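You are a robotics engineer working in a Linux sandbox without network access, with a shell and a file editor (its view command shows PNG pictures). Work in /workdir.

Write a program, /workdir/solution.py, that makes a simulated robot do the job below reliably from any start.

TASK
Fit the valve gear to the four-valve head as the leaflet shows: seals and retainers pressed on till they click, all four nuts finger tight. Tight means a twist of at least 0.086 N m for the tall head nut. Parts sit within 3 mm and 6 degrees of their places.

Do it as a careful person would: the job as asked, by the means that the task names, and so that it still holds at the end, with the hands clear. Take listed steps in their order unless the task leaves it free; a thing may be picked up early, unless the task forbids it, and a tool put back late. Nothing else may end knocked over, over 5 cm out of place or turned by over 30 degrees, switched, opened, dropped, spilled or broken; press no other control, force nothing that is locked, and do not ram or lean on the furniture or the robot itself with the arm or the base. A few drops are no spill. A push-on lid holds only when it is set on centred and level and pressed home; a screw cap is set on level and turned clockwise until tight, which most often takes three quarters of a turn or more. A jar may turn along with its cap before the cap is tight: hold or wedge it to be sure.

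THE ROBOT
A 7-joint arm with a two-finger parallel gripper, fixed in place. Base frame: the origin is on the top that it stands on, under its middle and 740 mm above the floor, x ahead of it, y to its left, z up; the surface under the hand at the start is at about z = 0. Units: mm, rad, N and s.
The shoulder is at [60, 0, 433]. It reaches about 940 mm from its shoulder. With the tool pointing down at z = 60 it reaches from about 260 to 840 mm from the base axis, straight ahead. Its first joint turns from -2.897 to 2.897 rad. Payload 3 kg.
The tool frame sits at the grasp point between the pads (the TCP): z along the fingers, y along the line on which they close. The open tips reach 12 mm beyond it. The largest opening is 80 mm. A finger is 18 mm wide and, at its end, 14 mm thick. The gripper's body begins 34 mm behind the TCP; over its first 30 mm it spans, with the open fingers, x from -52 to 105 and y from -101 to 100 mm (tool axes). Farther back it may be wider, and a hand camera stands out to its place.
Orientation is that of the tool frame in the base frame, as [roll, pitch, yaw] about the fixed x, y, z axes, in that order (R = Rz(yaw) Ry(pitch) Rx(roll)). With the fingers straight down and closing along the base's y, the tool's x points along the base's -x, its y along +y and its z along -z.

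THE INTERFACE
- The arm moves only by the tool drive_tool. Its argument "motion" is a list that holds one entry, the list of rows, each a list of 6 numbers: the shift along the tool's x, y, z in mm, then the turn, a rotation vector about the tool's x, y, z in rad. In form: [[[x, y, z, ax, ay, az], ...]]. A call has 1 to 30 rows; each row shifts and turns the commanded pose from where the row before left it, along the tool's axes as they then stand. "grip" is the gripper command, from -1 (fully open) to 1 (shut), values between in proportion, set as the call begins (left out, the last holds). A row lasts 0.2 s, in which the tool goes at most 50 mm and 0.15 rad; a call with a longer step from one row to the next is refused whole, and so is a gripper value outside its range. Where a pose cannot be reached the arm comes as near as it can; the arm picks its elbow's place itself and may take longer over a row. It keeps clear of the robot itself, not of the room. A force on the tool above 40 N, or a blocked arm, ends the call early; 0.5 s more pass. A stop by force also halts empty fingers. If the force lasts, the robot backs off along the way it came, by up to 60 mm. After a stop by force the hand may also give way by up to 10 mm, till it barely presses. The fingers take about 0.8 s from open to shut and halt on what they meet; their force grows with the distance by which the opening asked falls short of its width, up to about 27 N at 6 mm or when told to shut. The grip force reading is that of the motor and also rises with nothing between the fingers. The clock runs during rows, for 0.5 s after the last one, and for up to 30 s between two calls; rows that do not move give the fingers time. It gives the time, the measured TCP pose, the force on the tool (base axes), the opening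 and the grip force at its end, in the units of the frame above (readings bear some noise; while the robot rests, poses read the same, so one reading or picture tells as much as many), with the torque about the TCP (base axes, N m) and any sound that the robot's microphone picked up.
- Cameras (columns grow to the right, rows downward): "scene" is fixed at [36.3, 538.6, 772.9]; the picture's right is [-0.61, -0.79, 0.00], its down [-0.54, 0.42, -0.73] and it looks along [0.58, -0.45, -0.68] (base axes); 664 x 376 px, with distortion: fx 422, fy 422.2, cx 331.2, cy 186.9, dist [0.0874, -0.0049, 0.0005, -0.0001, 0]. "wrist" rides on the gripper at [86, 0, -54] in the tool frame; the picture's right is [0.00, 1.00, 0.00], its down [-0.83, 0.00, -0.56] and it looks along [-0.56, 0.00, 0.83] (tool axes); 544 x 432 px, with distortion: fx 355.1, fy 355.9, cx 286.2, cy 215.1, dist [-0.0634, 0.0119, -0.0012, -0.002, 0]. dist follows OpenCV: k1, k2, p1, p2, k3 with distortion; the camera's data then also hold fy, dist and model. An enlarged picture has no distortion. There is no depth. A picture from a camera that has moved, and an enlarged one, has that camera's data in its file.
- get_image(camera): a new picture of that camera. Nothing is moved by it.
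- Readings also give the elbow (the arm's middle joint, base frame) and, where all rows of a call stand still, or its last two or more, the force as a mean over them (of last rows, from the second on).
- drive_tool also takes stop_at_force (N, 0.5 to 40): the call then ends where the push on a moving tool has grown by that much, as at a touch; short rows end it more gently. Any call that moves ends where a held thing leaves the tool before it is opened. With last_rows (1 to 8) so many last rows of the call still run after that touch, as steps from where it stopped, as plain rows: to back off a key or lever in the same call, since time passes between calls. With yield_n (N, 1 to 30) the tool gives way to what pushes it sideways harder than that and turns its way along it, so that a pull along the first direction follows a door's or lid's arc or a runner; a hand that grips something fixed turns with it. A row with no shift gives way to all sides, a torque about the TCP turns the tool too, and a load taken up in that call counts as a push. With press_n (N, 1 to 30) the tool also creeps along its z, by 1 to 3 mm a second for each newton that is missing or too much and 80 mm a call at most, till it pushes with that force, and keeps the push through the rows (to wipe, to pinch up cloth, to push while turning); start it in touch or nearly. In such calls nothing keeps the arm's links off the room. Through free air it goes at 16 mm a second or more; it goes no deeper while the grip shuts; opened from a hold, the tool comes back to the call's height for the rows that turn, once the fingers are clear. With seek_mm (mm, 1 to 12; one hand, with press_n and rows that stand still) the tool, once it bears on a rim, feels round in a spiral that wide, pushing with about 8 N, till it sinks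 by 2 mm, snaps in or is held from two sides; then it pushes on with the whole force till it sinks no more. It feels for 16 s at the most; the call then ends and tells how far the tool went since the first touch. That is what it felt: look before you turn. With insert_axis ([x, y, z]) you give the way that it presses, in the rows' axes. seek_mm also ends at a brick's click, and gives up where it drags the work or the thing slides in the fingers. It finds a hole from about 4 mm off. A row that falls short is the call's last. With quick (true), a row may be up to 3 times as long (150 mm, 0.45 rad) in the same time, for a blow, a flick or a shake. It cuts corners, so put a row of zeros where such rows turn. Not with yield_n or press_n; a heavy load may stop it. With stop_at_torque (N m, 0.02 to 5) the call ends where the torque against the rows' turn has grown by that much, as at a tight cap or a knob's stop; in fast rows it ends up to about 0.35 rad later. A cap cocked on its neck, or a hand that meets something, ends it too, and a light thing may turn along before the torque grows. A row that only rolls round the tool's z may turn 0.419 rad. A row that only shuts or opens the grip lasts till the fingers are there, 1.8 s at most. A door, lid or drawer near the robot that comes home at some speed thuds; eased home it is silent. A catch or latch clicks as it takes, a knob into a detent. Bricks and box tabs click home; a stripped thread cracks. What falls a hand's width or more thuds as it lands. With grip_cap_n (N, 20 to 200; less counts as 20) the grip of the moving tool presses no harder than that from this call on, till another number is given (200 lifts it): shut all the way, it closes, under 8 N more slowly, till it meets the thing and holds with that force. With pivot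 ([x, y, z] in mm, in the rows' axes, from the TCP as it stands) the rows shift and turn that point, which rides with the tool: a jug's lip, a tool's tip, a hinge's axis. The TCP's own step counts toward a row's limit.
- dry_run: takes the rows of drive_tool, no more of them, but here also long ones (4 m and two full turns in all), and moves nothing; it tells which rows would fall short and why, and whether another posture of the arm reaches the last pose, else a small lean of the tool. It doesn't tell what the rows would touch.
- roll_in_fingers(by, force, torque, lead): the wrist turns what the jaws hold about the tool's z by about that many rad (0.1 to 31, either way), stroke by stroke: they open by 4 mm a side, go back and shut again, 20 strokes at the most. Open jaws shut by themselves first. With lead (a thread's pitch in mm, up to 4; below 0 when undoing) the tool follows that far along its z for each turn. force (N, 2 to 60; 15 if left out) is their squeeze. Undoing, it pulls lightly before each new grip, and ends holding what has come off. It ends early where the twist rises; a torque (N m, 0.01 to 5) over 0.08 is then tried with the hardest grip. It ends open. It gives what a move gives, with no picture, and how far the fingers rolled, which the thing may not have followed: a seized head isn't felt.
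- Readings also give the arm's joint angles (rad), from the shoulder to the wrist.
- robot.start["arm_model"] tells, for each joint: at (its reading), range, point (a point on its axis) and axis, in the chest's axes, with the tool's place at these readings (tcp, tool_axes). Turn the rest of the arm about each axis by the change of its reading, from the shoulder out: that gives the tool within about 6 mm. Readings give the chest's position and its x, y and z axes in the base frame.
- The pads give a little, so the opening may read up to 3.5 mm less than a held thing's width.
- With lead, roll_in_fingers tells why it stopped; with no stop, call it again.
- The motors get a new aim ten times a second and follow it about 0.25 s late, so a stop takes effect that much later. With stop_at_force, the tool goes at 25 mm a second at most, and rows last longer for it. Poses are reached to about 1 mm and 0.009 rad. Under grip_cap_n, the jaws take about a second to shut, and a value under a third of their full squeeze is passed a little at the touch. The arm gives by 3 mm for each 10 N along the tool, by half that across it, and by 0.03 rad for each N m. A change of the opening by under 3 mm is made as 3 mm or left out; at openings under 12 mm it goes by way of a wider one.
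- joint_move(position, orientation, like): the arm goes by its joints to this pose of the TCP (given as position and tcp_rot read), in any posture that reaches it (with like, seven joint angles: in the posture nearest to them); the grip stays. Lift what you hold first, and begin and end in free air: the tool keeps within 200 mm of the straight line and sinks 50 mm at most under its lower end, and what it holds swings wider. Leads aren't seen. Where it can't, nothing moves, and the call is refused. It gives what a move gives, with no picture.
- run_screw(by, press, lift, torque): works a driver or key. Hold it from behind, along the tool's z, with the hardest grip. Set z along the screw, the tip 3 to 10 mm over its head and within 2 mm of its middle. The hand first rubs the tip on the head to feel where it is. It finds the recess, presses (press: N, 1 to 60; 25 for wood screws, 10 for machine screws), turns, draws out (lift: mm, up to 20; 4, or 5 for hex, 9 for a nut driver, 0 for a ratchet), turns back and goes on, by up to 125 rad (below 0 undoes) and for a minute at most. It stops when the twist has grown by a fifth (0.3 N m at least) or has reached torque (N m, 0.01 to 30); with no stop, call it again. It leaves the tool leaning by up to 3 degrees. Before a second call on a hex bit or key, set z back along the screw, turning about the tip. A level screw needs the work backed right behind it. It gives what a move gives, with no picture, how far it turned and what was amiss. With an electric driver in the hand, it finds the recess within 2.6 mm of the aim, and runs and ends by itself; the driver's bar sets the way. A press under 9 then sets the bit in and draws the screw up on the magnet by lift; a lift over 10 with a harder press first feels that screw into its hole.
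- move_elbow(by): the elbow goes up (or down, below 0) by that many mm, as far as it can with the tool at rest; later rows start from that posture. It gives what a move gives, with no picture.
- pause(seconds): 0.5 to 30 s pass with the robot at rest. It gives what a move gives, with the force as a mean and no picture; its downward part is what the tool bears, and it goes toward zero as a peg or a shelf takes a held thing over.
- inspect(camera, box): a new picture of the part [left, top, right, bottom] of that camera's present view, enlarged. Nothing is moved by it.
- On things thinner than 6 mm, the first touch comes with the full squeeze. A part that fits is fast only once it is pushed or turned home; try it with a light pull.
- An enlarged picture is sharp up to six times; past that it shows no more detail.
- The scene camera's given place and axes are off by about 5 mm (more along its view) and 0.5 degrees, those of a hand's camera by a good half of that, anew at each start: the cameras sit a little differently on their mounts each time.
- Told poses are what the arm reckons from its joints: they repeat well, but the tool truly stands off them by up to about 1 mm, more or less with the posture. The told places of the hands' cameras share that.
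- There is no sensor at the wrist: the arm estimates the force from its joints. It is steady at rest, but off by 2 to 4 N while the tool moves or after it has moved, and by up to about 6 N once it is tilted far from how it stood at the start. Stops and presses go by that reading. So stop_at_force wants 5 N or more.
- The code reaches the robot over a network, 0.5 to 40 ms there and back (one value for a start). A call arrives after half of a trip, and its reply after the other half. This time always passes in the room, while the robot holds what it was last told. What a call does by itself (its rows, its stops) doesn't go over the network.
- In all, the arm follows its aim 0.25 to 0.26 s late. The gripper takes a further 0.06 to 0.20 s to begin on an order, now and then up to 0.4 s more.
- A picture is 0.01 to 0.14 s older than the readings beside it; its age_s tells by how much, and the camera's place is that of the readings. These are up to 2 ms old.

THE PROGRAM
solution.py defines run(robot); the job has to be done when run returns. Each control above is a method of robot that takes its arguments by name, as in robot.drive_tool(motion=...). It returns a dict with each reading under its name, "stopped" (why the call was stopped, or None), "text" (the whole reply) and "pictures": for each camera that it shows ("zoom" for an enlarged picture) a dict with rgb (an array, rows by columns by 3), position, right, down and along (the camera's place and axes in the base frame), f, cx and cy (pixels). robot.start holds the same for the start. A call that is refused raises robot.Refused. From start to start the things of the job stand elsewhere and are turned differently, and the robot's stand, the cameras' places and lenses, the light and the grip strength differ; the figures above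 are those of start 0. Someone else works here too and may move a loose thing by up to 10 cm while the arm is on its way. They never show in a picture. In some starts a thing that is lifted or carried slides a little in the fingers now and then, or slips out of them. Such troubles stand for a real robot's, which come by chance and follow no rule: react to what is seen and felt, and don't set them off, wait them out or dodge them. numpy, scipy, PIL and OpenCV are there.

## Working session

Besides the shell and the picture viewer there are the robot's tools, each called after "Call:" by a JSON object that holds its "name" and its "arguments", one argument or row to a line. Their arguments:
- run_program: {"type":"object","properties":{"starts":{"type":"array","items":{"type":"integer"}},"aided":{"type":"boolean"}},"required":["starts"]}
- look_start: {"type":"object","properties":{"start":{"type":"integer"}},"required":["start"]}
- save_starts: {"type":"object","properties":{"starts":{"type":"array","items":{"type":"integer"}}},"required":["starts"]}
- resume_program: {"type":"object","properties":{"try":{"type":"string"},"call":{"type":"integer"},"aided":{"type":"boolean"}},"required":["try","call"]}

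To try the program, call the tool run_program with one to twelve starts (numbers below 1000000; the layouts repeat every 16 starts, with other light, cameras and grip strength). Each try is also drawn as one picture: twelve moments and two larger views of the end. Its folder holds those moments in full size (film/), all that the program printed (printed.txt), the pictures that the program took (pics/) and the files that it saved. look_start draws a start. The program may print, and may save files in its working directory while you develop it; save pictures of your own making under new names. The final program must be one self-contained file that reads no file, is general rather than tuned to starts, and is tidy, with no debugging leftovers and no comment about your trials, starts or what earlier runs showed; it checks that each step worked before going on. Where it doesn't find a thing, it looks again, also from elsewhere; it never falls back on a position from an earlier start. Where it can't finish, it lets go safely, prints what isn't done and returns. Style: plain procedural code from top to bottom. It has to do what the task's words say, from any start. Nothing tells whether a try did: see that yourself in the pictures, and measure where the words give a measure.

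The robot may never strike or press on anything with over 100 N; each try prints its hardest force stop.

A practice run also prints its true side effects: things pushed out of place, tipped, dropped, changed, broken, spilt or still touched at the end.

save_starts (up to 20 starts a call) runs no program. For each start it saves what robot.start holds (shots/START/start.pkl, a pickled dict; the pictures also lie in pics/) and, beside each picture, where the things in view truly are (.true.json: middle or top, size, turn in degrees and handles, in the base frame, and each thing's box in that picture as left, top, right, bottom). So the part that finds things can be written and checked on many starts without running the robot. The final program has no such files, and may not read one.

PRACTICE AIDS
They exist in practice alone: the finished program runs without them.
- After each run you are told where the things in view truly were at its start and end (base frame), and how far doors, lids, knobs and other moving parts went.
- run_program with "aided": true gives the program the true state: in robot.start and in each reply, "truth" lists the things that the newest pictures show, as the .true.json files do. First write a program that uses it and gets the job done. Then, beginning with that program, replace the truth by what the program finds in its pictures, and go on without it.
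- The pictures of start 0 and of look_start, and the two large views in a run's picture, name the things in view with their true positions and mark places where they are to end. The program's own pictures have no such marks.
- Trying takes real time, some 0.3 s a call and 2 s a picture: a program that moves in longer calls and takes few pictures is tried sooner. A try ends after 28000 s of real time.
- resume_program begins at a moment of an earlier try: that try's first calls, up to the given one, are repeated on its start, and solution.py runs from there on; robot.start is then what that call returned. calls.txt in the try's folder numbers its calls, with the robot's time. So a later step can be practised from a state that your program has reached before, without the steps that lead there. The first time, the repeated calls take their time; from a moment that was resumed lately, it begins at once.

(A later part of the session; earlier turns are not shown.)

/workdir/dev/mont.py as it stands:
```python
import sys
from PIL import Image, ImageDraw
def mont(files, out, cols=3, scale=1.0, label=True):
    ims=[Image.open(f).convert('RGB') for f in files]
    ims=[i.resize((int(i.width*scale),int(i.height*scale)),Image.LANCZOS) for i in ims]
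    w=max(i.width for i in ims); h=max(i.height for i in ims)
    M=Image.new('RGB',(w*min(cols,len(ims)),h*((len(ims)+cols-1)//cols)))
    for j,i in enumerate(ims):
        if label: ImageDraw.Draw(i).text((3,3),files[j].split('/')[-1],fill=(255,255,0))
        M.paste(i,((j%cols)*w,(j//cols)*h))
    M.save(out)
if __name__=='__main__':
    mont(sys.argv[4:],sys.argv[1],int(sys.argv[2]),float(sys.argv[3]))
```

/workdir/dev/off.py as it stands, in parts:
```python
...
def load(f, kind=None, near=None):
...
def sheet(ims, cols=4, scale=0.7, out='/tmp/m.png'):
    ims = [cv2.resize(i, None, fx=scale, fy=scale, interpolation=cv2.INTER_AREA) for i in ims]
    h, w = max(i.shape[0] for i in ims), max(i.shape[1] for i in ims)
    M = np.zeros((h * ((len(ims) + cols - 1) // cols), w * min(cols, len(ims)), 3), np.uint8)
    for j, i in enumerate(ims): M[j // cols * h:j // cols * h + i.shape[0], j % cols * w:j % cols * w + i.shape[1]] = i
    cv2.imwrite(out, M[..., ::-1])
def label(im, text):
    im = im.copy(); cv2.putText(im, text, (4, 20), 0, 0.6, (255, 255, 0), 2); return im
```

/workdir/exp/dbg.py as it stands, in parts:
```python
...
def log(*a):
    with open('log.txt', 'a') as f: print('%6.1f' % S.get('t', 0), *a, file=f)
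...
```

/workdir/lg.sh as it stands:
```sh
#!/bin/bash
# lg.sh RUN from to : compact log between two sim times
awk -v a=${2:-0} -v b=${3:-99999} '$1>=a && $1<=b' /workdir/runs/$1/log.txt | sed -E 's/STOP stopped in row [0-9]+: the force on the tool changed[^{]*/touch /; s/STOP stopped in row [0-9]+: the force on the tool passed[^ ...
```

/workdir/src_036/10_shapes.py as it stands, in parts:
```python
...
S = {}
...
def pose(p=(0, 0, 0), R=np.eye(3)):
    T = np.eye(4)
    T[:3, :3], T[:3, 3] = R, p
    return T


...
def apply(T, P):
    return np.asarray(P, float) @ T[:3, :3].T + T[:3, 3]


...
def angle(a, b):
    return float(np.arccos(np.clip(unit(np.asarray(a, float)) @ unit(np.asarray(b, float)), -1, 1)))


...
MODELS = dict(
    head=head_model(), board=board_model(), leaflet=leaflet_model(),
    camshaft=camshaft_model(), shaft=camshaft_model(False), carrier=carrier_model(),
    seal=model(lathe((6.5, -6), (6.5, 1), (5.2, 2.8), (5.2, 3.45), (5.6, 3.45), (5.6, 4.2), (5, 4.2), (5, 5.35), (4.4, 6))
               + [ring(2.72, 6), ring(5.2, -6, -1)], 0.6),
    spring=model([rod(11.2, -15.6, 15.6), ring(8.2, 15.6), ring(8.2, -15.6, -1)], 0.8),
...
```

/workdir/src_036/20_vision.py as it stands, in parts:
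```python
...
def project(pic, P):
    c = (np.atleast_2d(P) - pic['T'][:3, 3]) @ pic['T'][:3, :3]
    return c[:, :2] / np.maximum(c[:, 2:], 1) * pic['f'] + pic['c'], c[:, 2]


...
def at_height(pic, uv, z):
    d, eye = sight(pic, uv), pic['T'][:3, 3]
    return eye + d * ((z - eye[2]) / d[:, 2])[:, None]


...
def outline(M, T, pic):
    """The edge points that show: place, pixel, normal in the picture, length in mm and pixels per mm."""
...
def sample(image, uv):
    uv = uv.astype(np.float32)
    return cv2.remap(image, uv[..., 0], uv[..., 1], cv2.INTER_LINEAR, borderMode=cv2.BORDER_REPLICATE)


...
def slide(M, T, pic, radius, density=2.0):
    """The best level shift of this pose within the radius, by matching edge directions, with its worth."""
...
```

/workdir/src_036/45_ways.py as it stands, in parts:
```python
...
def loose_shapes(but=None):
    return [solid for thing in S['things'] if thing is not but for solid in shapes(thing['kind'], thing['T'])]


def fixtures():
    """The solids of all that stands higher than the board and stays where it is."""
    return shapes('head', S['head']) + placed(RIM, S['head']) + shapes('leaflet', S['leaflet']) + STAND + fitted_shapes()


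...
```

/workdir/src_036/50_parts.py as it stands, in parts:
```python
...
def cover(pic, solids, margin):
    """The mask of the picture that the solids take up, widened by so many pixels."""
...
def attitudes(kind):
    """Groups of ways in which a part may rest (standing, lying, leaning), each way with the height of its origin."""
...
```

```bash
cd /workdir && for s in 67 68 70 73; do echo start $s; awk '/===== camshaft/{on=1} /===== carrier/{on=0} on && /audit/{a=$3; d=$0; sub(/.*\[/,"[",d)} on && /seen/{s=$0; sub(/.*seen /,"",s); print "  " a, d, s; a="-"; d=""}' runs/037_start$s/log.txt; done; ./lg.sh 037_start67 150 720 140 | grep -v "audit\|seen\|head" | tail -90
```

```text
start 67
    0.8 [-0.14 -0.35  0.14  0.06 -0.89  0.18]
  a [-0.28  0.49 -0.83] 0.76 [-0.07 -0.42  0.15 -0.    0.61  0.06]
  a [ 0.   -0.75 -0.66] 0.68 [-0.18 -0.2  -0.12  0.16 -0.31  0.07]
  a [ 0.49  0.28 -0.82] 0.73 [-0.12 -0.35  0.07  0.02 -0.87  0.07]
  a [-0.49 -0.28 -0.83] 0.74 [ 0.02 -0.45 -0.04 -0.02 -0.39  0.2 ]
  a [-0.01 -0.01 -1.  ] 0.73 [-0.11 -0.26 -0.16  0.21 -1.09  0.08]
start 68
    0.79 [   0.1     0.36   -0.12    0.18 -171.41   -0.21]
  -  0.72 [ 0.19  0.38 -0.18  0.03 -3.14 -0.09]
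  -  0.7 [ 0.09  0.45 -0.39  0.05 -1.69 -0.22]
  a [-0.15  0.54 -0.83] 0.7 [-0.29  0.55 -0.14  0.11 -1.71 -0.29]
  a [ 0.   -0.75 -0.66] 0.71 [-0.03  0.4  -0.26 -0.07 -1.01 -0.03]
  a [ 0.49  0.28 -0.83] 0.74 [-0.19  0.59  0.1  -0.06 -2.96 -0.17]
  a [-0.49 -0.28 -0.82] 0.74 [-0.12  0.4  -0.11  0.08 -0.95 -0.09]
  a [-0.01 -0.   -1.  ] 0.7 [-0.01  0.44  0.24  0.38 -1.8  -0.12]
  b [-0.14  0.55 -0.82] 0.72 [-0.01 -0.64  0.09 -0.03  6.43 -0.1 ]
  b [-0.   -0.75 -0.66] 0.71 [ 0.16 -0.27 -0.17  0.02  6.74 -0.11]
  b [ 0.49  0.28 -0.83] 0.75 [-0.02 -0.59 -0.01 -0.04  3.95 -0.09]
  b [-0.49 -0.28 -0.83] 0.76 [ 0.29 -0.78 -0.29  0.03  5.05  0.04]
  b [-0.01 -0.   -1.  ] 0.73 [ 0.14 -0.52 -0.05  0.17  5.92  0.02]
start 70
    0.78 [0.07 0.54 0.02 0.23 1.19 0.  ]
  a [-0.15  0.55 -0.83] 0.72 [ 0.24  0.24  0.15 -0.06  3.13  0.04]
  a [ 0.   -0.75 -0.66] 0.7 [ 0.4   0.36 -0.57  0.05  2.86 -0.05]
  a [ 0.49  0.28 -0.82] 0.74 [ 0.3   0.4  -0.13  0.13  0.28 -0.05]
  a [-0.49 -0.28 -0.82] 0.75 [ 0.32  0.55 -0.11  0.02  1.93  0.01]
  a [-0.01 -0.01 -1.  ] 0.73 [ 0.59  0.21 -0.03  0.04  2.27  0.05]
  b [-0.28  0.49 -0.83] 0.77 [ 0.21  0.05 -0.13 -0.13 10.67  0.03]
  b [ 0.   -0.75 -0.66] 0.7 [-0.    0.21 -0.35  0.04  9.01 -0.13]
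  b [ 0.49  0.28 -0.82] 0.76 [ 0.38  0.12 -0.26  0.07  8.48  0.13]
  b [-0.49 -0.28 -0.83] 0.75 [ 0.13  0.3  -0.18  0.08  9.14 -0.  ]
  b [-0.01  0.   -1.  ] 0.72 [ 0.08  0.16 -0.04  0.04  8.5   0.01]
start 73
    0.75 [-0.4   0.82  0.07 -0.17 -2.95 -0.04]
  -  0.68 [ 0.31  0.73  0.01  0.03  0.7  -0.08]
  a [-0.15  0.54 -0.83] 0.69 [ 0.19  0.45  0.2  -0.22  0.55 -0.07]
  a [-0.   -0.75 -0.67] 0.68 [ 0.22  0.87  0.32 -0.03  0.81 -0.02]
  a [ 0.49  0.28 -0.83] 0.72 [ 0.12  0.68  0.18 -0.19  0.86 -0.  ]
  a [-0.49 -0.28 -0.83] 0.74 [ 0.26  0.7  -0.09  0.01  1.49  0.  ]
  a [-0.01 -0.   -1.  ] 0.7 [0.22 0.65 0.01 0.1  0.53 0.04]
  b [-0.14  0.54 -0.83] 0.7 [-0.28  0.66 -0.21 -0.12 -1.58 -0.11]
  b [ 0.   -0.75 -0.66] 0.66 [-0.06  0.74  0.05  0.03 -1.6  -0.01]
  b [ 0.49  0.28 -0.82] 0.71 [-0.29  0.66  0.24 -0.24 -4.3   0.07]
  b [-0.49 -0.28 -0.83] 0.74 [-0.07  0.61 -0.04 -0.07 -2.63  0.03]
  b [-0. -0. -1.] 0.71 [-0.12  0.42 -0.01  0.02 -1.94 -0.01]
 336.1 examine dowel 57 0.85 [170.04 114.37 8. ] [ 0.04 -0.07 0. ] 0
 338.7 examine dowel 58 0.86 [170.09 114.4 8. ] [ 0.05 0.02 -0. ] 0
 338.7 BLOCKED
 347.2 examine dowel 23 0.57 [168.67 171.77 18. ] [-3.38 7.02 -0. ] 90
 347.2 plan 11.77 width 16 tool z [-0.77 -0.01 -0.64] G [-4. 0. 9.] set 0
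 355.9 hover 0.39 [ 9.71 0.91 -0. ] 90
 355.9 AIM FAILED
 360.6 examine dowel 55 0.84 [170.07 114.46 8. ] [-0.02 0.06 0. ] 0
 360.6 BLOCKED
 368.8 examine dowel 24 0.38 [175.93 170.75 18. ] [ 7.26 -1.02 0. ] 90
 371.9 examine dowel 32 0.5 [171.9 187.69 18. ] [ 3.23 15.92 -0. ] 90
 371.9 plan 12.01 width 16 tool z [-0.5 -0. -0.87] G [-2. 0. 9.] set 0
 381.6 hover 0.0 [-0. 0. -0.] 90
 381.6 AIM FAILED
 386.0 examine dowel 59 0.87 [169.74 114.47 8. ] [-0.33 0.01 0. ] 0
 386.0 BLOCKED
 394.2 examine dowel 4 0.27 [150.05 198.89 18. ] [-21.85 11.19 0. ] 90
 396.9 examine dowel 23 0.42 [172.93 171.1 18. ] [ 1.02 -16.59 0. ] 90
 396.9 SEEK dowel [171.9 187.69 18. ] 0 0
 400.1 examine dowel 58 0.86 [170.14 114.29 8. ] [ 0.4 -0.18 -0. ] 0
 400.1 BLOCKED
 400.1 MAKE ROOM
 400.1 shove (array([130., 0., 0.]), array([ 161.5 , 158.96, 28.36, -4.19, -134.69, -10.12]))
 414.0 ! p [178.3 155. 62.6] F [ 0.7 0.3 -0.5] gap 79.9 40N 
 420.1 examine dowel 57 0.85 [170.07 114.73 8. ] [-0.06 0.45 -0. ] 0
 420.1 BLOCKED
 420.1 MAKE ROOM
 420.1 shove (array([130., 0., 0.]), array([ 161.44, 159.41, 28.36, -4.19, -134.69, -10.12]))
 434.2 ! p [178.6 156.3 62.6] F [ 2.5 -1.8 -0.2] gap 79.9 40N 
 440.2 examine dowel 54 0.83 [170.16 114.55 8. ] [ 0.08 -0.18 -0. ] 0
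 440.2 BLOCKED
 440.2 MAKE ROOM
 440.2 shove (array([130., 0., 0.]), array([ 161.53, 159.23, 28.36, -4.19, -134.69, -10.12]))
 454.4 ! p [178.3 155.2 62.8] F [ 2.4 -0.3 -2.1] gap 79.9 40N 
 460.4 examine dowel 56 0.84 [170.02 114.51 8. ] [-0.14 -0.03 0. ] 0
 460.4 BLOCKED
 460.4 MAKE ROOM
 460.4 shove (array([130., 0., 0.]), array([ 161.38, 159.19, 28.36, -4.19, -134.69, -10.12]))
 474.5 ! p [178.3 155.8 62.8] F [ 2.6 -0.8 -0.9] gap 79.9 40N 
 480.6 examine dowel 56 0.85 [169.97 114.42 8. ] [-0.05 -0.09 -0. ] 0
 480.6 BLOCKED
 480.6 MAKE ROOM
 480.6 shove (array([130., 0., 0.]), array([ 161.33, 159.1 , 28.36, -4.19, -134.69, -10.12]))
 495.7 ! p [179.2 154.8 62.3] F [ 2.3 0.1 -1.6] gap 79.9 40N 
 501.8 examine dowel 58 0.86 [169.76 114.51 8. ] [-0.21 0.09 -0. ] 0
 501.8 BLOCKED
 501.8 MAKE ROOM
 501.8 shove (array([130., 0., 0.]), array([ 161.13, 159.19, 28.36, -4.19, -134.69, -10.12]))
 516.2 ! p [178.2 155.5 62.4] F [ 1.5 -1.8 -1.9] gap 79.9 40N 
 522.4 examine dowel 53 0.83 [170.07 114.62 8. ] [0.31 0.11 0. ] 0
 522.4 BLOCKED
 522.4 MAKE ROOM
 522.4 shove (array([130., 0., 0.]), array([ 161.44, 159.3 , 28.36, -4.19, -134.69, -10.12]))
 536.2 ! p [179.6 155.5 62.5] F [0.8 1.2 1. ] gap 79.9 40N 
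 542.4 examine dowel 56 0.85 [170.12 114.47 8. ] [ 0.05 -0.15 0. ] 0
 542.4 BLOCKED
 542.4 MAKE ROOM
 542.4 shove (array([130., 0., 0.]), array([ 161.49, 159.15, 28.36, -4.19, -134.69, -10.12]))
 556.8 ! p [179.1 155.5 62.7] F [ 1.2 -0.8 -1.5] gap 79.9 40N 
 563.2 examine dowel 52 0.81 [170.09 114.24 8. ] [-0.03 -0.23 -0. ] 0
 563.2 BLOCKED
 563.2 MAKE ROOM
 563.2 shove (array([130., 0., 0.]), array([ 161.46, 158.92, 28.36, -4.19, -134.69, -10.12]))
 576.5 ! p [178.6 155.4 62.5] F [ 1.4 -1.5 -0.6] gap 79.9 40N 
 582.9 examine dowel 54 0.83 [170.31 114.66 8. ] [ 0.22 0.42 -0. ] 0
 582.9 BLOCKED
 582.9 MAKE ROOM
 582.9 shove (array([130., 0., 0.]), array([ 161.67, 159.34, 28.36, -4.19, -134.69, -10.12]))
 596.7 ! p [179.1 155.6 62.4] F [ 2.9 0. -0.6] gap 79.9 40N 
 603.1 examine dowel 55 0.83 [169.84 114.52 8. ] [-0.46 -0.14 0. ] 0
 603.1 BLOCKED
 603.1 MAKE ROOM
 603.1 shove (array([130., 0., 0.]), array([ 161.21, 159.19, 28.36, -4.19, -134.69, -10.12]))
 617.9 swing False [-0.12 0.34 0.6 2.9 0.51 0.65 0.07] [ 0.49 0.55 0.11 2.76 0.9 0.64 -0.27]
 620.3 ! p [178.6 155.8 62.9] F [ 1.1 0.4 -2. ] gap 79.9 40N 
 626.5 examine dowel 58 0.88 [170.08 114.51 8. ] [ 0.23 -0.01 0. ] 0
 626.5 BLOCKED
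 626.5 MAKE ROOM
 626.5 shove (array([130., 0., 0.]), array([ 161.45, 159.19, 28.36, -4.19, -134.69, -10.12]))
 640.0 ! p [181. 156.4 61.1] F [ 5.3 -1.8 1.1] gap 79.9 40N 
 646.4 examine dowel 58 0.87 [169.95 114.57 8. ] [-0.13 0.07 -0. ] 0
 646.4 BLOCKED
 646.4 MAKE ROOM
 646.4 shove (array([130., 0., 0.]), array([ 161.32, 159.25, 28.36, -4.19, -134.69, -10.12]))
 660.0 ! p [178.5 156.3 63. ] F [ 0.4 -1.1 0.6] gap 79.9 40N 
 666.3 examine dowel 59 0.87 [170.17 114.42 8. ] [ 0.22 -0.15 -0. ] 0
 666.3 BLOCKED
 666.3 MAKE ROOM
 666.3 shove (array([130., 0., 0.]), array([ 161.54, 159.1 , 28.36, -4.19, -134.69, -10.12]))
 679.7 ! p [178.9 155.2 62.7] F [ 2.2 -0.3 -2.5] gap 79.9 40N 
```

```bash
cd /workdir && python3 dev/mont.py /tmp/m.png 6 0.45 $(for s in 68 70 73; do ls runs/037_start$s/d*_gear_*.jpg; done)
```

```text
(no output)
```

View /tmp/m.png

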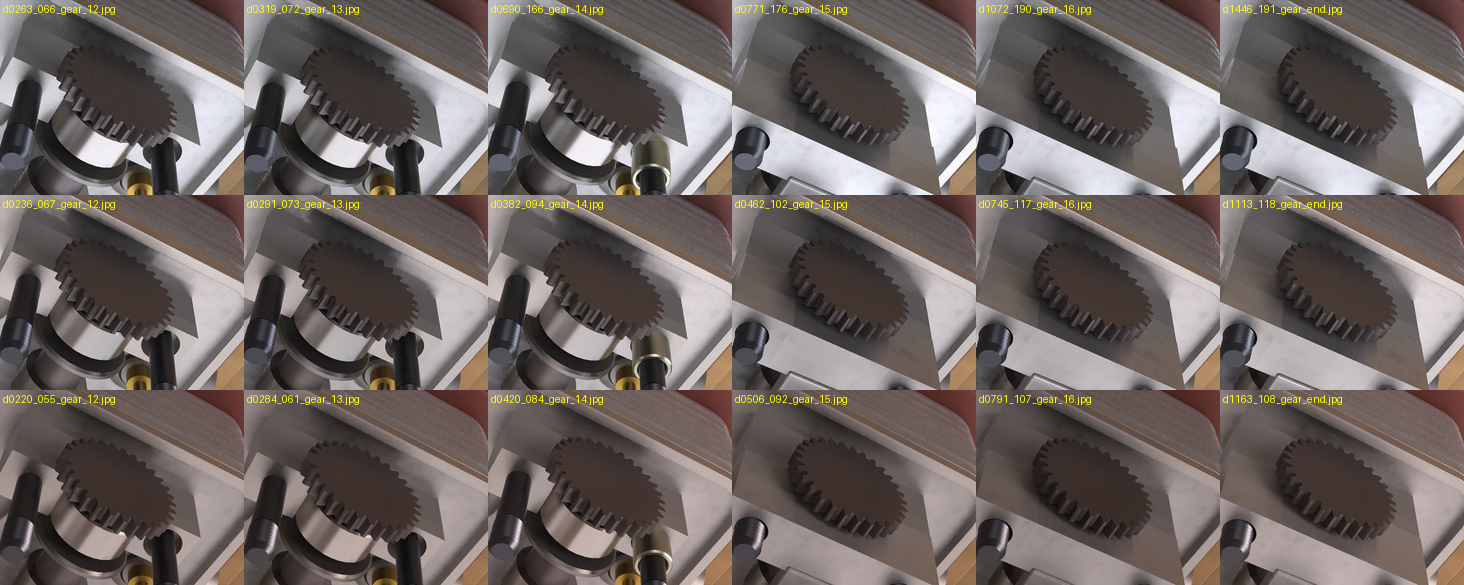

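```bash
cd /workdir/dev && cat > t_teeth.py <<'EOF'
from off import *
def unrolled(pic, H, c, radii, n=720):
    a = np.arange(n) * 2 * np.pi / n
    Pn = np.stack([np.c_[c[0] + r * np.sin(a), np.full(n, -59.0), 89 + c[1] + r * np.cos(a)] for r in radii])
    uv = project(pic, apply(H, Pn.reshape(-1, 3)))[0].reshape(len(radii), n, 2)
    return np.log(sample(cv2.GaussianBlur(pic['rgb'].astype(np.float32), (0, 0), 1), uv) + 10), a
ims = []
for r in sorted(glob.glob('/workdir/runs/%s_start*' % sys.argv[1])):
    out = []
    for f in sorted(glob.glob(r + '/d*_gear_*.pkl')):
        pic, _ = load(f); H = S['head']
        best = (0,)
        for cx in np.arange(-2, 2.1, .2):
            for cz in np.arange(-3, 3.1, .2):
                U, a = unrolled(pic, H, (cx, cz), (15.6, 16.3, 17.6, 18.0, 18.4))
                ref = np.median(U[:2], (0, 1))
                m = np.exp(-(np.linalg.norm(U - ref, axis=2) / 0.15) ** 2)
                for N in (26, 27, 28, 29, 30) if not out else (N0,):
                    z = (m[2:].mean(0) * np.exp(1j * N * a)).mean()
                    if abs(z) * m[:2].mean() > best[0]: best = (abs(z) * m[:2].mean(), N, np.degrees(np.angle(z)) / N, cx, cz)
        N0 = best[1]
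        out.append('%s: %.1f (%.2f N%d)' % (f.split('_')[-1][:-4], best[2], best[0], N0))
    print(r[-7:], *out, flush=True)
EOF
python3 t_teeth.py 037; cd ..; ./lg.sh 037_start70 236 345 140 | grep -v "audit\|seen\|head"
```

```text
start67 12: -5.3 (0.11 N29) 13: 3.1 (0.10 N29) end: 3.2 (0.10 N29)
start68 12: 5.6 (0.08 N30) 13: 1.5 (0.08 N30) 14: 1.8 (0.08 N30) 15: 1.0 (0.09 N30) 16: 1.2 (0.09 N30) end: 1.5 (0.09 N30)
start70 12: -2.0 (0.09 N29) 13: 1.7 (0.09 N29) 14: 4.6 (0.09 N29) 15: 4.3 (0.10 N29) 16: 4.2 (0.09 N29) end: 4.1 (0.10 N29)
start73 12: -4.0 (0.11 N29) 13: -5.7 (0.10 N29) 14: 5.6 (0.13 N29) 15: 5.6 (0.13 N29) 16: 5.5 (0.13 N29) end: 5.4 (0.13 N29)
 236.4 ===== dowel [23. 44. 92.]
 239.9 examine dowel 38 0.71 [467.96 46.76 20. ] [-0.41 -0.43 0. ] 0
 239.9 plan 0.0 width 12 tool z [-0. 0. -1.] G [ 0. 0. 15.] direct
 243.9 hover 0.85 [-0.33 0.33 -0. ] 0
 249.7 miss [ 0.1 -0.21 -0.2 0.32 0.29 0. ]
 250.8 gap 10.8 of 12
 252.1 inhand 0.92 [ 0.11 0.17 -0.07] [-0.23 0.21 0. ]
 259.7 inhand 0.82 [ 0.06 0.01 -0.04] [-0.29 0.3 0. ]
 263.2 lower -0.4 F 2.4 miss [-0.09 -0.13]
 269.1 ! p [ 447.7 -142.4 115.3] F [-0.8 -1.1 4.3] gap 9.4 touch 
 270.4 lower 2.5 F 4.5 miss [ 0.18 -0.27]
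 272.8 ! p [ 447.9 -141.6 114.5] F [-2.9 -0.3 4.3] gap 9.4 touch 
 273.8 lower 1.7 F 5.2 miss [0.38 0.53]
 274.9 press 7 0.2 F 23.8
 291.1 ===== dowel [-23. -44. 92.]
 295.4 examine dowel 53 0.82 [367.9 235.48 8. ] [-1.1 0.3 0. ] 0
 295.4 plan 0.01 width 12 tool z [-0. 0. -1.] G [ 0. -0. 15.] direct
 299.2 hover 0.89 [-0.13 -0.23 -0. ] 0
 308.4 miss [-0.26 0.11 -0.1 0.09 -0.23 -0.03]
 309.5 gap 10.6 of 12
 310.8 inhand 0.79 [0.11 0.14 0.15] [0.15 0.24 0.01]
 316.6 inhand 0.91 [0.23 0.01 0.84] [ 0.03 -0.21 0. ]
 325.7 lower -0.1 F 0.9 miss [0.05 0.05]
 330.0 ! p [ 542.9 -112.4 114.8] F [-1.4 -1.4 1.9] gap 9.1 touch 
 331.5 lower 2.0 F 2.7 miss [ 0.44 -0.33]
 333.8 ! p [ 543. -112.6 114.7] F [-1.5 -0.7 1.8] gap 9.1 touch 
 334.8 lower 1.9 F 2.4 miss [ 0.54 -0.53]
 337.1 ! p [ 543.1 -112.6 114.6] F [-0.4 -1.5 1.4] gap 9.1 touch 
 338.1 lower 1.8 F 2.1 miss [ 0.64 -0.53]
 339.2 press 7 1.0 F 22.0
 339.9 press 10 -0.2 F 27.1
```

```bash
cd /workdir; for r in runs/036_start*; do echo ${r: -7} $(awk '/===== dowel/{on=1; printf " ||"} /===== carrier/{on=0} on && / lower /{printf " L%s/%d", $3, $5} on && / press /{printf " P%s:%s/%d", $3, $4, $6}' $r/log.txt); done; ./lg.sh 037_start67 0 345 150 | grep -v "audit\|seen\|head\|spot\|inhand\|lower" | tail -40
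```

```text
start64 || L0.5/3 L2.3/3 L1.6/2 P7:0.6/21 || L-0.3/2 L1.7/3 L1.4/2 P7:0.9/19 P10:-1.3/20
start65 || L-0.2/1 L2.5/0 L2.3/1 L2.3/2 P7:0.9/25 || L-1.0/1 L2.2/0 L1.5/2 P7:0.6/18
start66 || L-0.1/2 L2.9/1 L2.6/2 L2.2/2 P7:1.7/24 P10:-0.3/30 || L0.0/1 L2.7/0 L2.0/0 L1.1/2 P7:0.2/18
start67 || L-0.5/2 L2.2/3 L2.2/2 L1.0/1 P7:0.1/20 || L-0.8/4 L1.4/3 P7:-0.1/15
start68 || L-0.8/1 L2.4/1 L2.1/2 L0.7/4 P7:-0.3/22 || L-0.2/1 L2.0/1 L1.8/2 L1.2/3 P7:0.7/20
start69 || L-0.3/1 L3.2/1 L3.2/2 L1.3/5 P7:-0.3/25 || L-0.5/1 L3.2/2 L2.8/2 L2.4/0 P7:0.8/16
start70 || L-0.1/1 L2.3/2 L1.9/3 L0.6/3 P7:-0.5/21 || L-0.6/0 L2.1/2 L1.9/2 L1.7/4 P7:0.9/22
start71 || L-0.6/2 L2.2/4 L1.9/5 L1.0/5 P7:-0.3/23 || L-0.6/3 L1.8/3 L-0.5/5 P7:-1.2/17
start72 || L0.8/4 L2.1/1 L1.1/3 P7:-0.1/25 || L0.6/6 L2.4/2 L1.9/4 L0.8/5 P7:0.1/19
start73 || L24.8/3 L-0.5/2 L2.3/2 L1.5/3 P7:-0.8/22 || L-0.9/1 L2.2/2 L1.0/5 P7:0.3/18
start74 || L-0.7/3 L2.4/2 L2.3/5 L1.2/4 P7:0.5/20 || L-0.2/1 L3.8/3 L2.9/1 L2.9/2 P7:1.4/23 P10:0.7/27
start75 || L0.2/2 L2.1/2 L1.7/3 P7:0.1/23 || L-0.3/2 L2.3/1 L1.9/1 L1.5/2 P7:1.0/21 P10:0.0/25
 128.5 plan 7.45 width 26 tool z [ 0.01 -0.09 -1. ] G [-0. 0. 10.] set 5
 138.9 hover 0.64 [-0.92 0.04 -0.26] 1
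 138.9 plan 0.29 width 26.8 tool z [-0.02 0. -1. ] G [ -0. -45.6 23.7] direct
 150.1 hover 0.78 [ 0.67 -0.06 0.34] 2
 154.8 ! p [291.3 270.6 58.3] F [-0.5 -1.1 4. ] gap 34.1 touch 
 157.0 miss [-0.3 -0.21 0.32 0.15 -0.12 0.11]
 158.0 gap 26.2 of 26.8
 213.1 ===== dowel [23. 44. 92.]
 217.7 examine dowel 58 0.86 [353.8 370.66 20. ] [-1.6 1.72 0. ] 0
 217.7 plan 0.0 width 12 tool z [ 0. -0. -1.] G [ 0. 0. 15.] direct
 223.3 hover 0.88 [ 0.63 -0.62 0. ] 0
 228.8 miss [ 0.04 -0.19 -0.1 0.21 0.11 -0.18]
 229.7 gap 10.8 of 12
 252.1 ! p [417.1 216.4 115.2] F [ 1. 1.2 -2. ] gap 9.4 touch 
 255.8 ! p [417.2 215.6 114.9] F [1.2 0.6 0.5] gap 9.1 touch 
 259.3 ! p [417.2 215.9 114.3] F [-0.6 1. 1.5] gap 9.1 touch 
 261.7 press 7 0.1 F 23.2
 280.4 ===== dowel [-23. -44. 92.]
 285.7 examine dowel 62 0.9 [170.41 114.63 8. ] [-0.11 0.43 0. ] 0
 285.7 BLOCKED
 294.5 examine dowel 15 0.35 [187.59 237.69 18. ] [-1.98 -0.27 0. ] 90
 298.2 examine dowel 9 0.38 [194.15 234.32 18. ] [ 4.59 -3.64 -0. ] 90
 298.2 SEEK dowel [189.57 237.96 18. ] 0 -1
 301.7 examine dowel 5 0.31 [173.22 183.03 18. ] [-1.58 -1.55 -0. ] 90
 304.9 examine dowel 27 0.48 [176.43 177.82 18. ] [ 1.64 -6.77 0. ] 90
 304.9 plan 5.18 width 12.0 tool z [-0.77 0. -0.64] G [-4. 0. 9.] set -32
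 309.2 hover 0.6 [-1.31 -0.33 -0. ] 90
 309.2 ! p [180.4 177.9 66.5] F [ 3.5 0.3 -0.5] gap 19.9 touch 
 312.6 miss [ 29.76 0.11 -26.22 -0.45 0.02 -0.3 ]
 312.6 TAKE FAILED
 314.3 examine dowel 58 0.86 [170. 114.44 8. ] [-0.41 -0.19 0. ] 0
 314.3 BLOCKED
 322.3 examine dowel 10 0.37 [199.78 166.11 18. ] [ 24.65 -11.37 0. ] 90
 325.9 examine dowel 24 0.54 [172.06 164.75 18. ] [ -3.07 -12.74 0. ] 90
 325.9 plan 9.13 width 16 tool z [-0.5 0. -0.87] G [-2. -0. 9.] set 0
 331.4 hover 0.0 [-0.62 0.02 -0. ] 90
 331.4 AIM FAILED
 336.1 examine dowel 57 0.85 [170.04 114.37 8. ] [ 0.04 -0.07 0. ] 0
 338.7 examine dowel 58 0.86 [170.09 114.4 8. ] [ 0.05 0.02 -0. ] 0
 338.7 BLOCKED
```

```bash
cd /workdir; ./lg.sh 037_start67 0 129 150 | grep -v "spot" | head -40; ./lg.sh 037_start67 0 129 150 | grep "spot.*\(dowel\|nut\)" | head -30; ./lg.sh 036_start67 0 129 150 | grep "big\|missing"; ls runs/037_start67 | grep "wide\|big" | grep jpg | head -30
```

```text
 6.1 bench True [440.03 259.84 0.52 -0.04 0.05 179.95] [ 1.38 0.11 6.7 -0.17 0.08 0.19]
 6.1 leaflet [ 24.7 217.18 -0.63 -0.03 -0.02 -4.43]
 9.2 big camshaft 20 0.66 [290.44 224.99 35.23 3.28 -0.17 179.94]
 110.4 cpu 108
 110.4 ===== camshaft [ 0. 0. 89.]
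 128.5 examine camshaft 132 0.63 [290.61 225.18 34.94] [ 0.17 0.2 -0.29] 50
 128.5 plan 7.45 width 26 tool z [ 0.01 -0.09 -1. ] G [-0. 0. 10.] set 5
 9.2 spot 0.93 [-0.17 -0.32] nut 60 0.81 [226.63 384.93 18.5 ] 90 None
 9.2 spot 0.87 [-0.15 -0.28] nut 75 0.89 [316.47 334.9 18.5 ] 90 None
 9.2 spot 0.64 [-0.21 -0.23] nut 12 0.32 [388.48 391.81 18.5 ] 90 None
 9.2 spot 0.6 [-0.15 -0.3 ] nut 65 0.8 [443.19 428.32 6.5 ] 90 None
 9.2 spot 0.58 [-0.22 -0.24] nut 57 0.81 [481.36 406.71 18.5 ] 90 None
 9.2 spot 0.57 [-0.03 -0.04] dowel 42 0.52 [354.89 369.2 20. ] 0 None
 9.2 spot 0.54 [-0.02 -0.06] dowel 6 0.31 [190.6 167. 18. ] 90 None
 9.2 spot 0.5 [-0.02 -0.03] dowel 13 0.49 [184.22 237.82 18. ] 90 None
 9.2 spot 0.48 [-0.13 -0.25] dowel 15 0.4 [203.97 254. 18. ] 90 None
 9.2 spot 0.46 [-0.14 -0.26] dowel 8 0.32 [190.65 167.04 18. ] 90 None
 9.2 spot 0.4 [-0.12 -0.12] dowel 41 0.77 [170.52 114.19 8. ] 0 None
 9.2 spot 0.23 [0.04 0.03] dowel -13 0.0 [414.95 329.21 23. ] 90 None
 60.4 spot 0.73 [-0.12 -0.19] nut 5 0.27 [200.03 254.38 18.5 ] 90 None
 60.4 spot 0.72 [-0.14 -0.22] dowel 12 0.31 [201.65 162.52 18. ] 90 None
 60.4 spot 0.72 [-0.22 -0.24] nut 12 0.42 [158.01 182.46 18.5 ] 90 None
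 60.4 spot 0.67 [-0.12 -0.17] dowel 12 0.41 [157.74 239.97 18. ] 90 None
 60.4 spot 0.64 [-0.03 -0.01] dowel 36 0.51 [352.91 369.25 20. ] 0 dowel
 60.4 spot 0.62 [-0.21 -0.24] nut -15 0.28 [387.2 389.65 18.5 ] 90 None
 60.4 spot 0.61 [-0.01 -0.05] dowel 22 0.5 [174.8 184.58 18. ] 90 None
 60.4 spot 0.54 [-0.18 -0.23] dowel 2 0.24 [190.98 218.5 18. ] 90 None
 60.4 spot 0.54 [-0.02 -0.04] dowel 14 0.53 [189.57 237.96 18. ] 90 dowel
 60.4 spot 0.53 [-0. -0.03] dowel 10 0.31 [159.51 238.46 18. ] 90 None
 60.4 spot 0.44 [-0.01 -0.06] dowel 13 0.36 [190.96 182.8 18. ] 90 None
 60.4 spot 0.35 [-0.18 -0.23] dowel 14 0.46 [191.14 182.73 18. ] 90 None
 60.4 spot 0.26 [0.1 0.06] dowel 4 0.0 [416.96 171.6 18. ] 90 None
 60.4 spot 0.25 [0.01 0.03] dowel -10 0.0 [ 98.7 218.99 18. ] 90 None
 60.4 spot 0.24 [-0.01 -0. ] dowel -13 0.0 [ 99.31 402.9 12. ] 90 None
 110.4 spot 0.65 [-0.1 -0.09] dowel 57 0.79 [355.39 368.94 20. ] 0 dowel
 9.2 big camshaft 20 0.67 [ 290.39 225.08 34.99 -1.97 -0.32 -179.92]
 60.1 big carrier 66 0.85 [174.9 209.9 12.1 -0.14 -0.17 -0. ]
 79.3 missing {}
d0009_002_wide.jpg
d0009_003_big_camshaft_66.jpg
d0060_025_wide.jpg
d0110_042_wide.jpg
```

```bash
cd /workdir && python3 dev/mont.py /tmp/m.png 2 0.9 runs/037_start67/d0060_025_wide.jpg $(ls runs/036_start67/d0060*wide.jpg); for r in runs/03[3-7]_start*; do m=$(grep "missing" $r/log.txt | grep -v SEEK | head -1 | cut -c8-); [ -n "$m" ] && [ "$m" != "missing {}" ] && echo $r $m; done
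```

```text
runs/033_start16 missing {'nut': np.int64(1)}
runs/033_start17 missing {'carrier': 1}
runs/033_start20 missing {'dowel': np.int64(1)}
runs/033_start22 missing {'dowel': np.int64(1)}
runs/033_start28 missing {'dowel': np.int64(1)}
runs/033_start30 missing {'seal': np.int64(1)}
runs/033_start35 missing {'dowel': np.int64(1)}
runs/036_start65 missing {'dowel': np.int64(1)}
runs/036_start68 missing {'dowel': np.int64(1)}
runs/036_start71 missing {'camshaft': 1, 'dowel': np.int64(1)}
runs/036_start72 missing {'dowel': np.int64(1)}
runs/036_start74 missing {'dowel': np.int64(1), 'carrier': 1}
runs/036_start75 missing {'dowel': np.int64(-1)}
```

View /tmp/m.png

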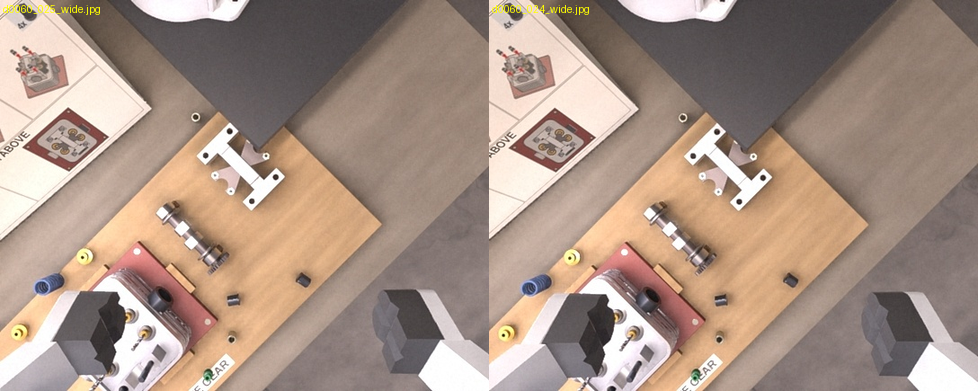

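```bash
cd /workdir/dev && cat > t_big.py <<'EOF'
from off import *
def ranks(f, kind, blank_loose=True):
    wide, _ = load(f)
    M = MODELS['shaft' if kind == 'camshaft' else kind]
    bare = dict(rgb=wide['rgb'], f=wide['f'], c=wide['c'], T=wide['T'], screens=[],
                blank=cover(wide, fixtures() + (loose_shapes() if blank_loose else []) + wide['screens'], 3))
    h, w = wide['rgb'].shape[:2]
    places = at_height(wide, [(w * a, h * b) for a in (0.3, 0.7) for b in (0.28, 0.72)], 10)
    turns = attitudes(kind)[0][::3 if kind == 'camshaft' else 1]
    ranked = [slide(M, pose(p + (0, 0, height)) @ R, bare, 130, 0.8) for p in places for R, height in turns]
    out = []
    for worth, T in sorted(ranked, key=lambda c: -c[0])[:4]:
        out.append('%d/%.3f %s' % (worth, worth / outline(M, T, bare)[3].sum(), T[:2, 3].round()))
    return out, [(t['kind'], t['T'][:3, 3].round()) for t in S['things'] if t['kind'] in ('dowel',)], wide, bare
if __name__ == '__main__':
    ims = []
    for run, kind in (('037_start67', 'carrier'), ('036_start67', 'carrier'), ('036_start74', 'carrier'), ('033_start17', 'carrier'), ('036_start71', 'camshaft')):
        for f in sorted(glob.glob('/workdir/runs/%s/d*_wide.pkl' % run))[:3]:
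            out, d, wide, bare = ranks(f, kind)
            print(f[-34:], out[:3], '| no blank', ranks(f, kind, False)[0][:1])
            im = wide['rgb'].copy(); im[bare['blank']] //= 2
            if run[-2:] != '67': ims.append(label(im, f[-30:-9]))
    sheet(ims, 3, 0.8)
EOF
python3 t_big.py
```

```text
uns/037_start67/d0009_002_wide.pkl ['-123/-0.181 [186. 216.]', '-139/-0.200 [186. 215.]', '-140/-0.125 [462. 434.]'] | no blank ['-123/-0.181 [186. 216.]']
uns/037_start67/d0060_025_wide.pkl ['-52/-0.052 [172. 201.]', '-100/-0.096 [177. 216.]', '-105/-0.106 [174. 290.]'] | no blank ['-35/-0.036 [172. 201.]']
uns/037_start67/d0110_042_wide.pkl ['-149/-0.270 [693. 507.]', '-157/-0.171 [744. 488.]', '-158/-0.133 [468. 433.]'] | no blank ['-148/-0.124 [460. 433.]']
uns/036_start67/d0009_002_wide.pkl ['-130/-0.191 [186. 216.]', '-144/-0.129 [427. 433.]', '-145/-0.209 [186. 215.]'] | no blank ['-130/-0.191 [186. 216.]']
uns/036_start67/d0060_024_wide.pkl ['67/0.064 [174. 216.]', '-64/-0.062 [174. 216.]', '-103/-0.099 [175. 216.]'] | no blank ['89/0.086 [174. 216.]']
uns/036_start67/d0079_028_wide.pkl ['-148/-0.268 [694. 507.]', '-156/-0.131 [461. 433.]', '-160/-0.178 [745. 489.]'] | no blank ['-145/-0.122 [461. 433.]']
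uns/036_start74/d0008_002_wide.pkl ['-78/-0.070 [699. 407.]', '-118/-0.105 [749. 193.]', '-139/-0.119 [664. 435.]'] | no blank ['-78/-0.070 [699. 407.]']
uns/036_start74/d0070_025_wide.pkl ['-81/-0.082 [706. 404.]', '-84/-0.085 [694. 391.]', '-91/-0.077 [687.  75.]'] | no blank ['-81/-0.082 [706. 404.]']
uns/036_start74/d0134_045_wide.pkl ['-163/-0.149 [ 563. -132.]', '-170/-0.150 [202. -46.]', '-173/-0.164 [ 538. -177.]'] | no blank ['-162/-0.155 [655.  44.]']
uns/033_start17/d0009_002_wide.pkl ['-140/-0.118 [256. 484.]', '-142/-0.190 [193. 267.]', '-151/-0.131 [278. 448.]'] | no blank ['-140/-0.118 [256. 484.]']
uns/033_start17/d0049_024_wide.pkl ['-40/-0.041 [173. 252.]', '-94/-0.091 [137. 252.]', '-101/-0.102 [173. 254.]'] | no blank ['-31/-0.032 [173. 256.]']
uns/033_start17/d0089_042_wide.pkl ['-132/-0.129 [501. 424.]', '-139/-0.124 [701. 539.]', '-152/-0.131 [519. 173.]'] | no blank ['-123/-0.104 [454. 144.]']
uns/036_start71/d0007_002_wide.pkl ['-20/-0.028 [ 164. -196.]', '-25/-0.034 [ 165. -197.]', '-32/-0.043 [ 164. -195.]'] | no blank ['-20/-0.028 [ 164. -196.]']
uns/036_start71/d0082_032_wide.pkl ['-16/-0.025 [ 167. -193.]', '-35/-0.053 [ 164. -194.]', '-37/-0.057 [ 137. -219.]'] | no blank ['26/0.040 [ 166. -194.]']
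uns/036_start71/d0148_051_wide.pkl ['-42/-0.059 [ 292. -484.]', '-52/-0.073 [ 292. -489.]', '-63/-0.090 [ 292. -472.]'] | no blank ['-42/-0.059 [ 292. -484.]']
```

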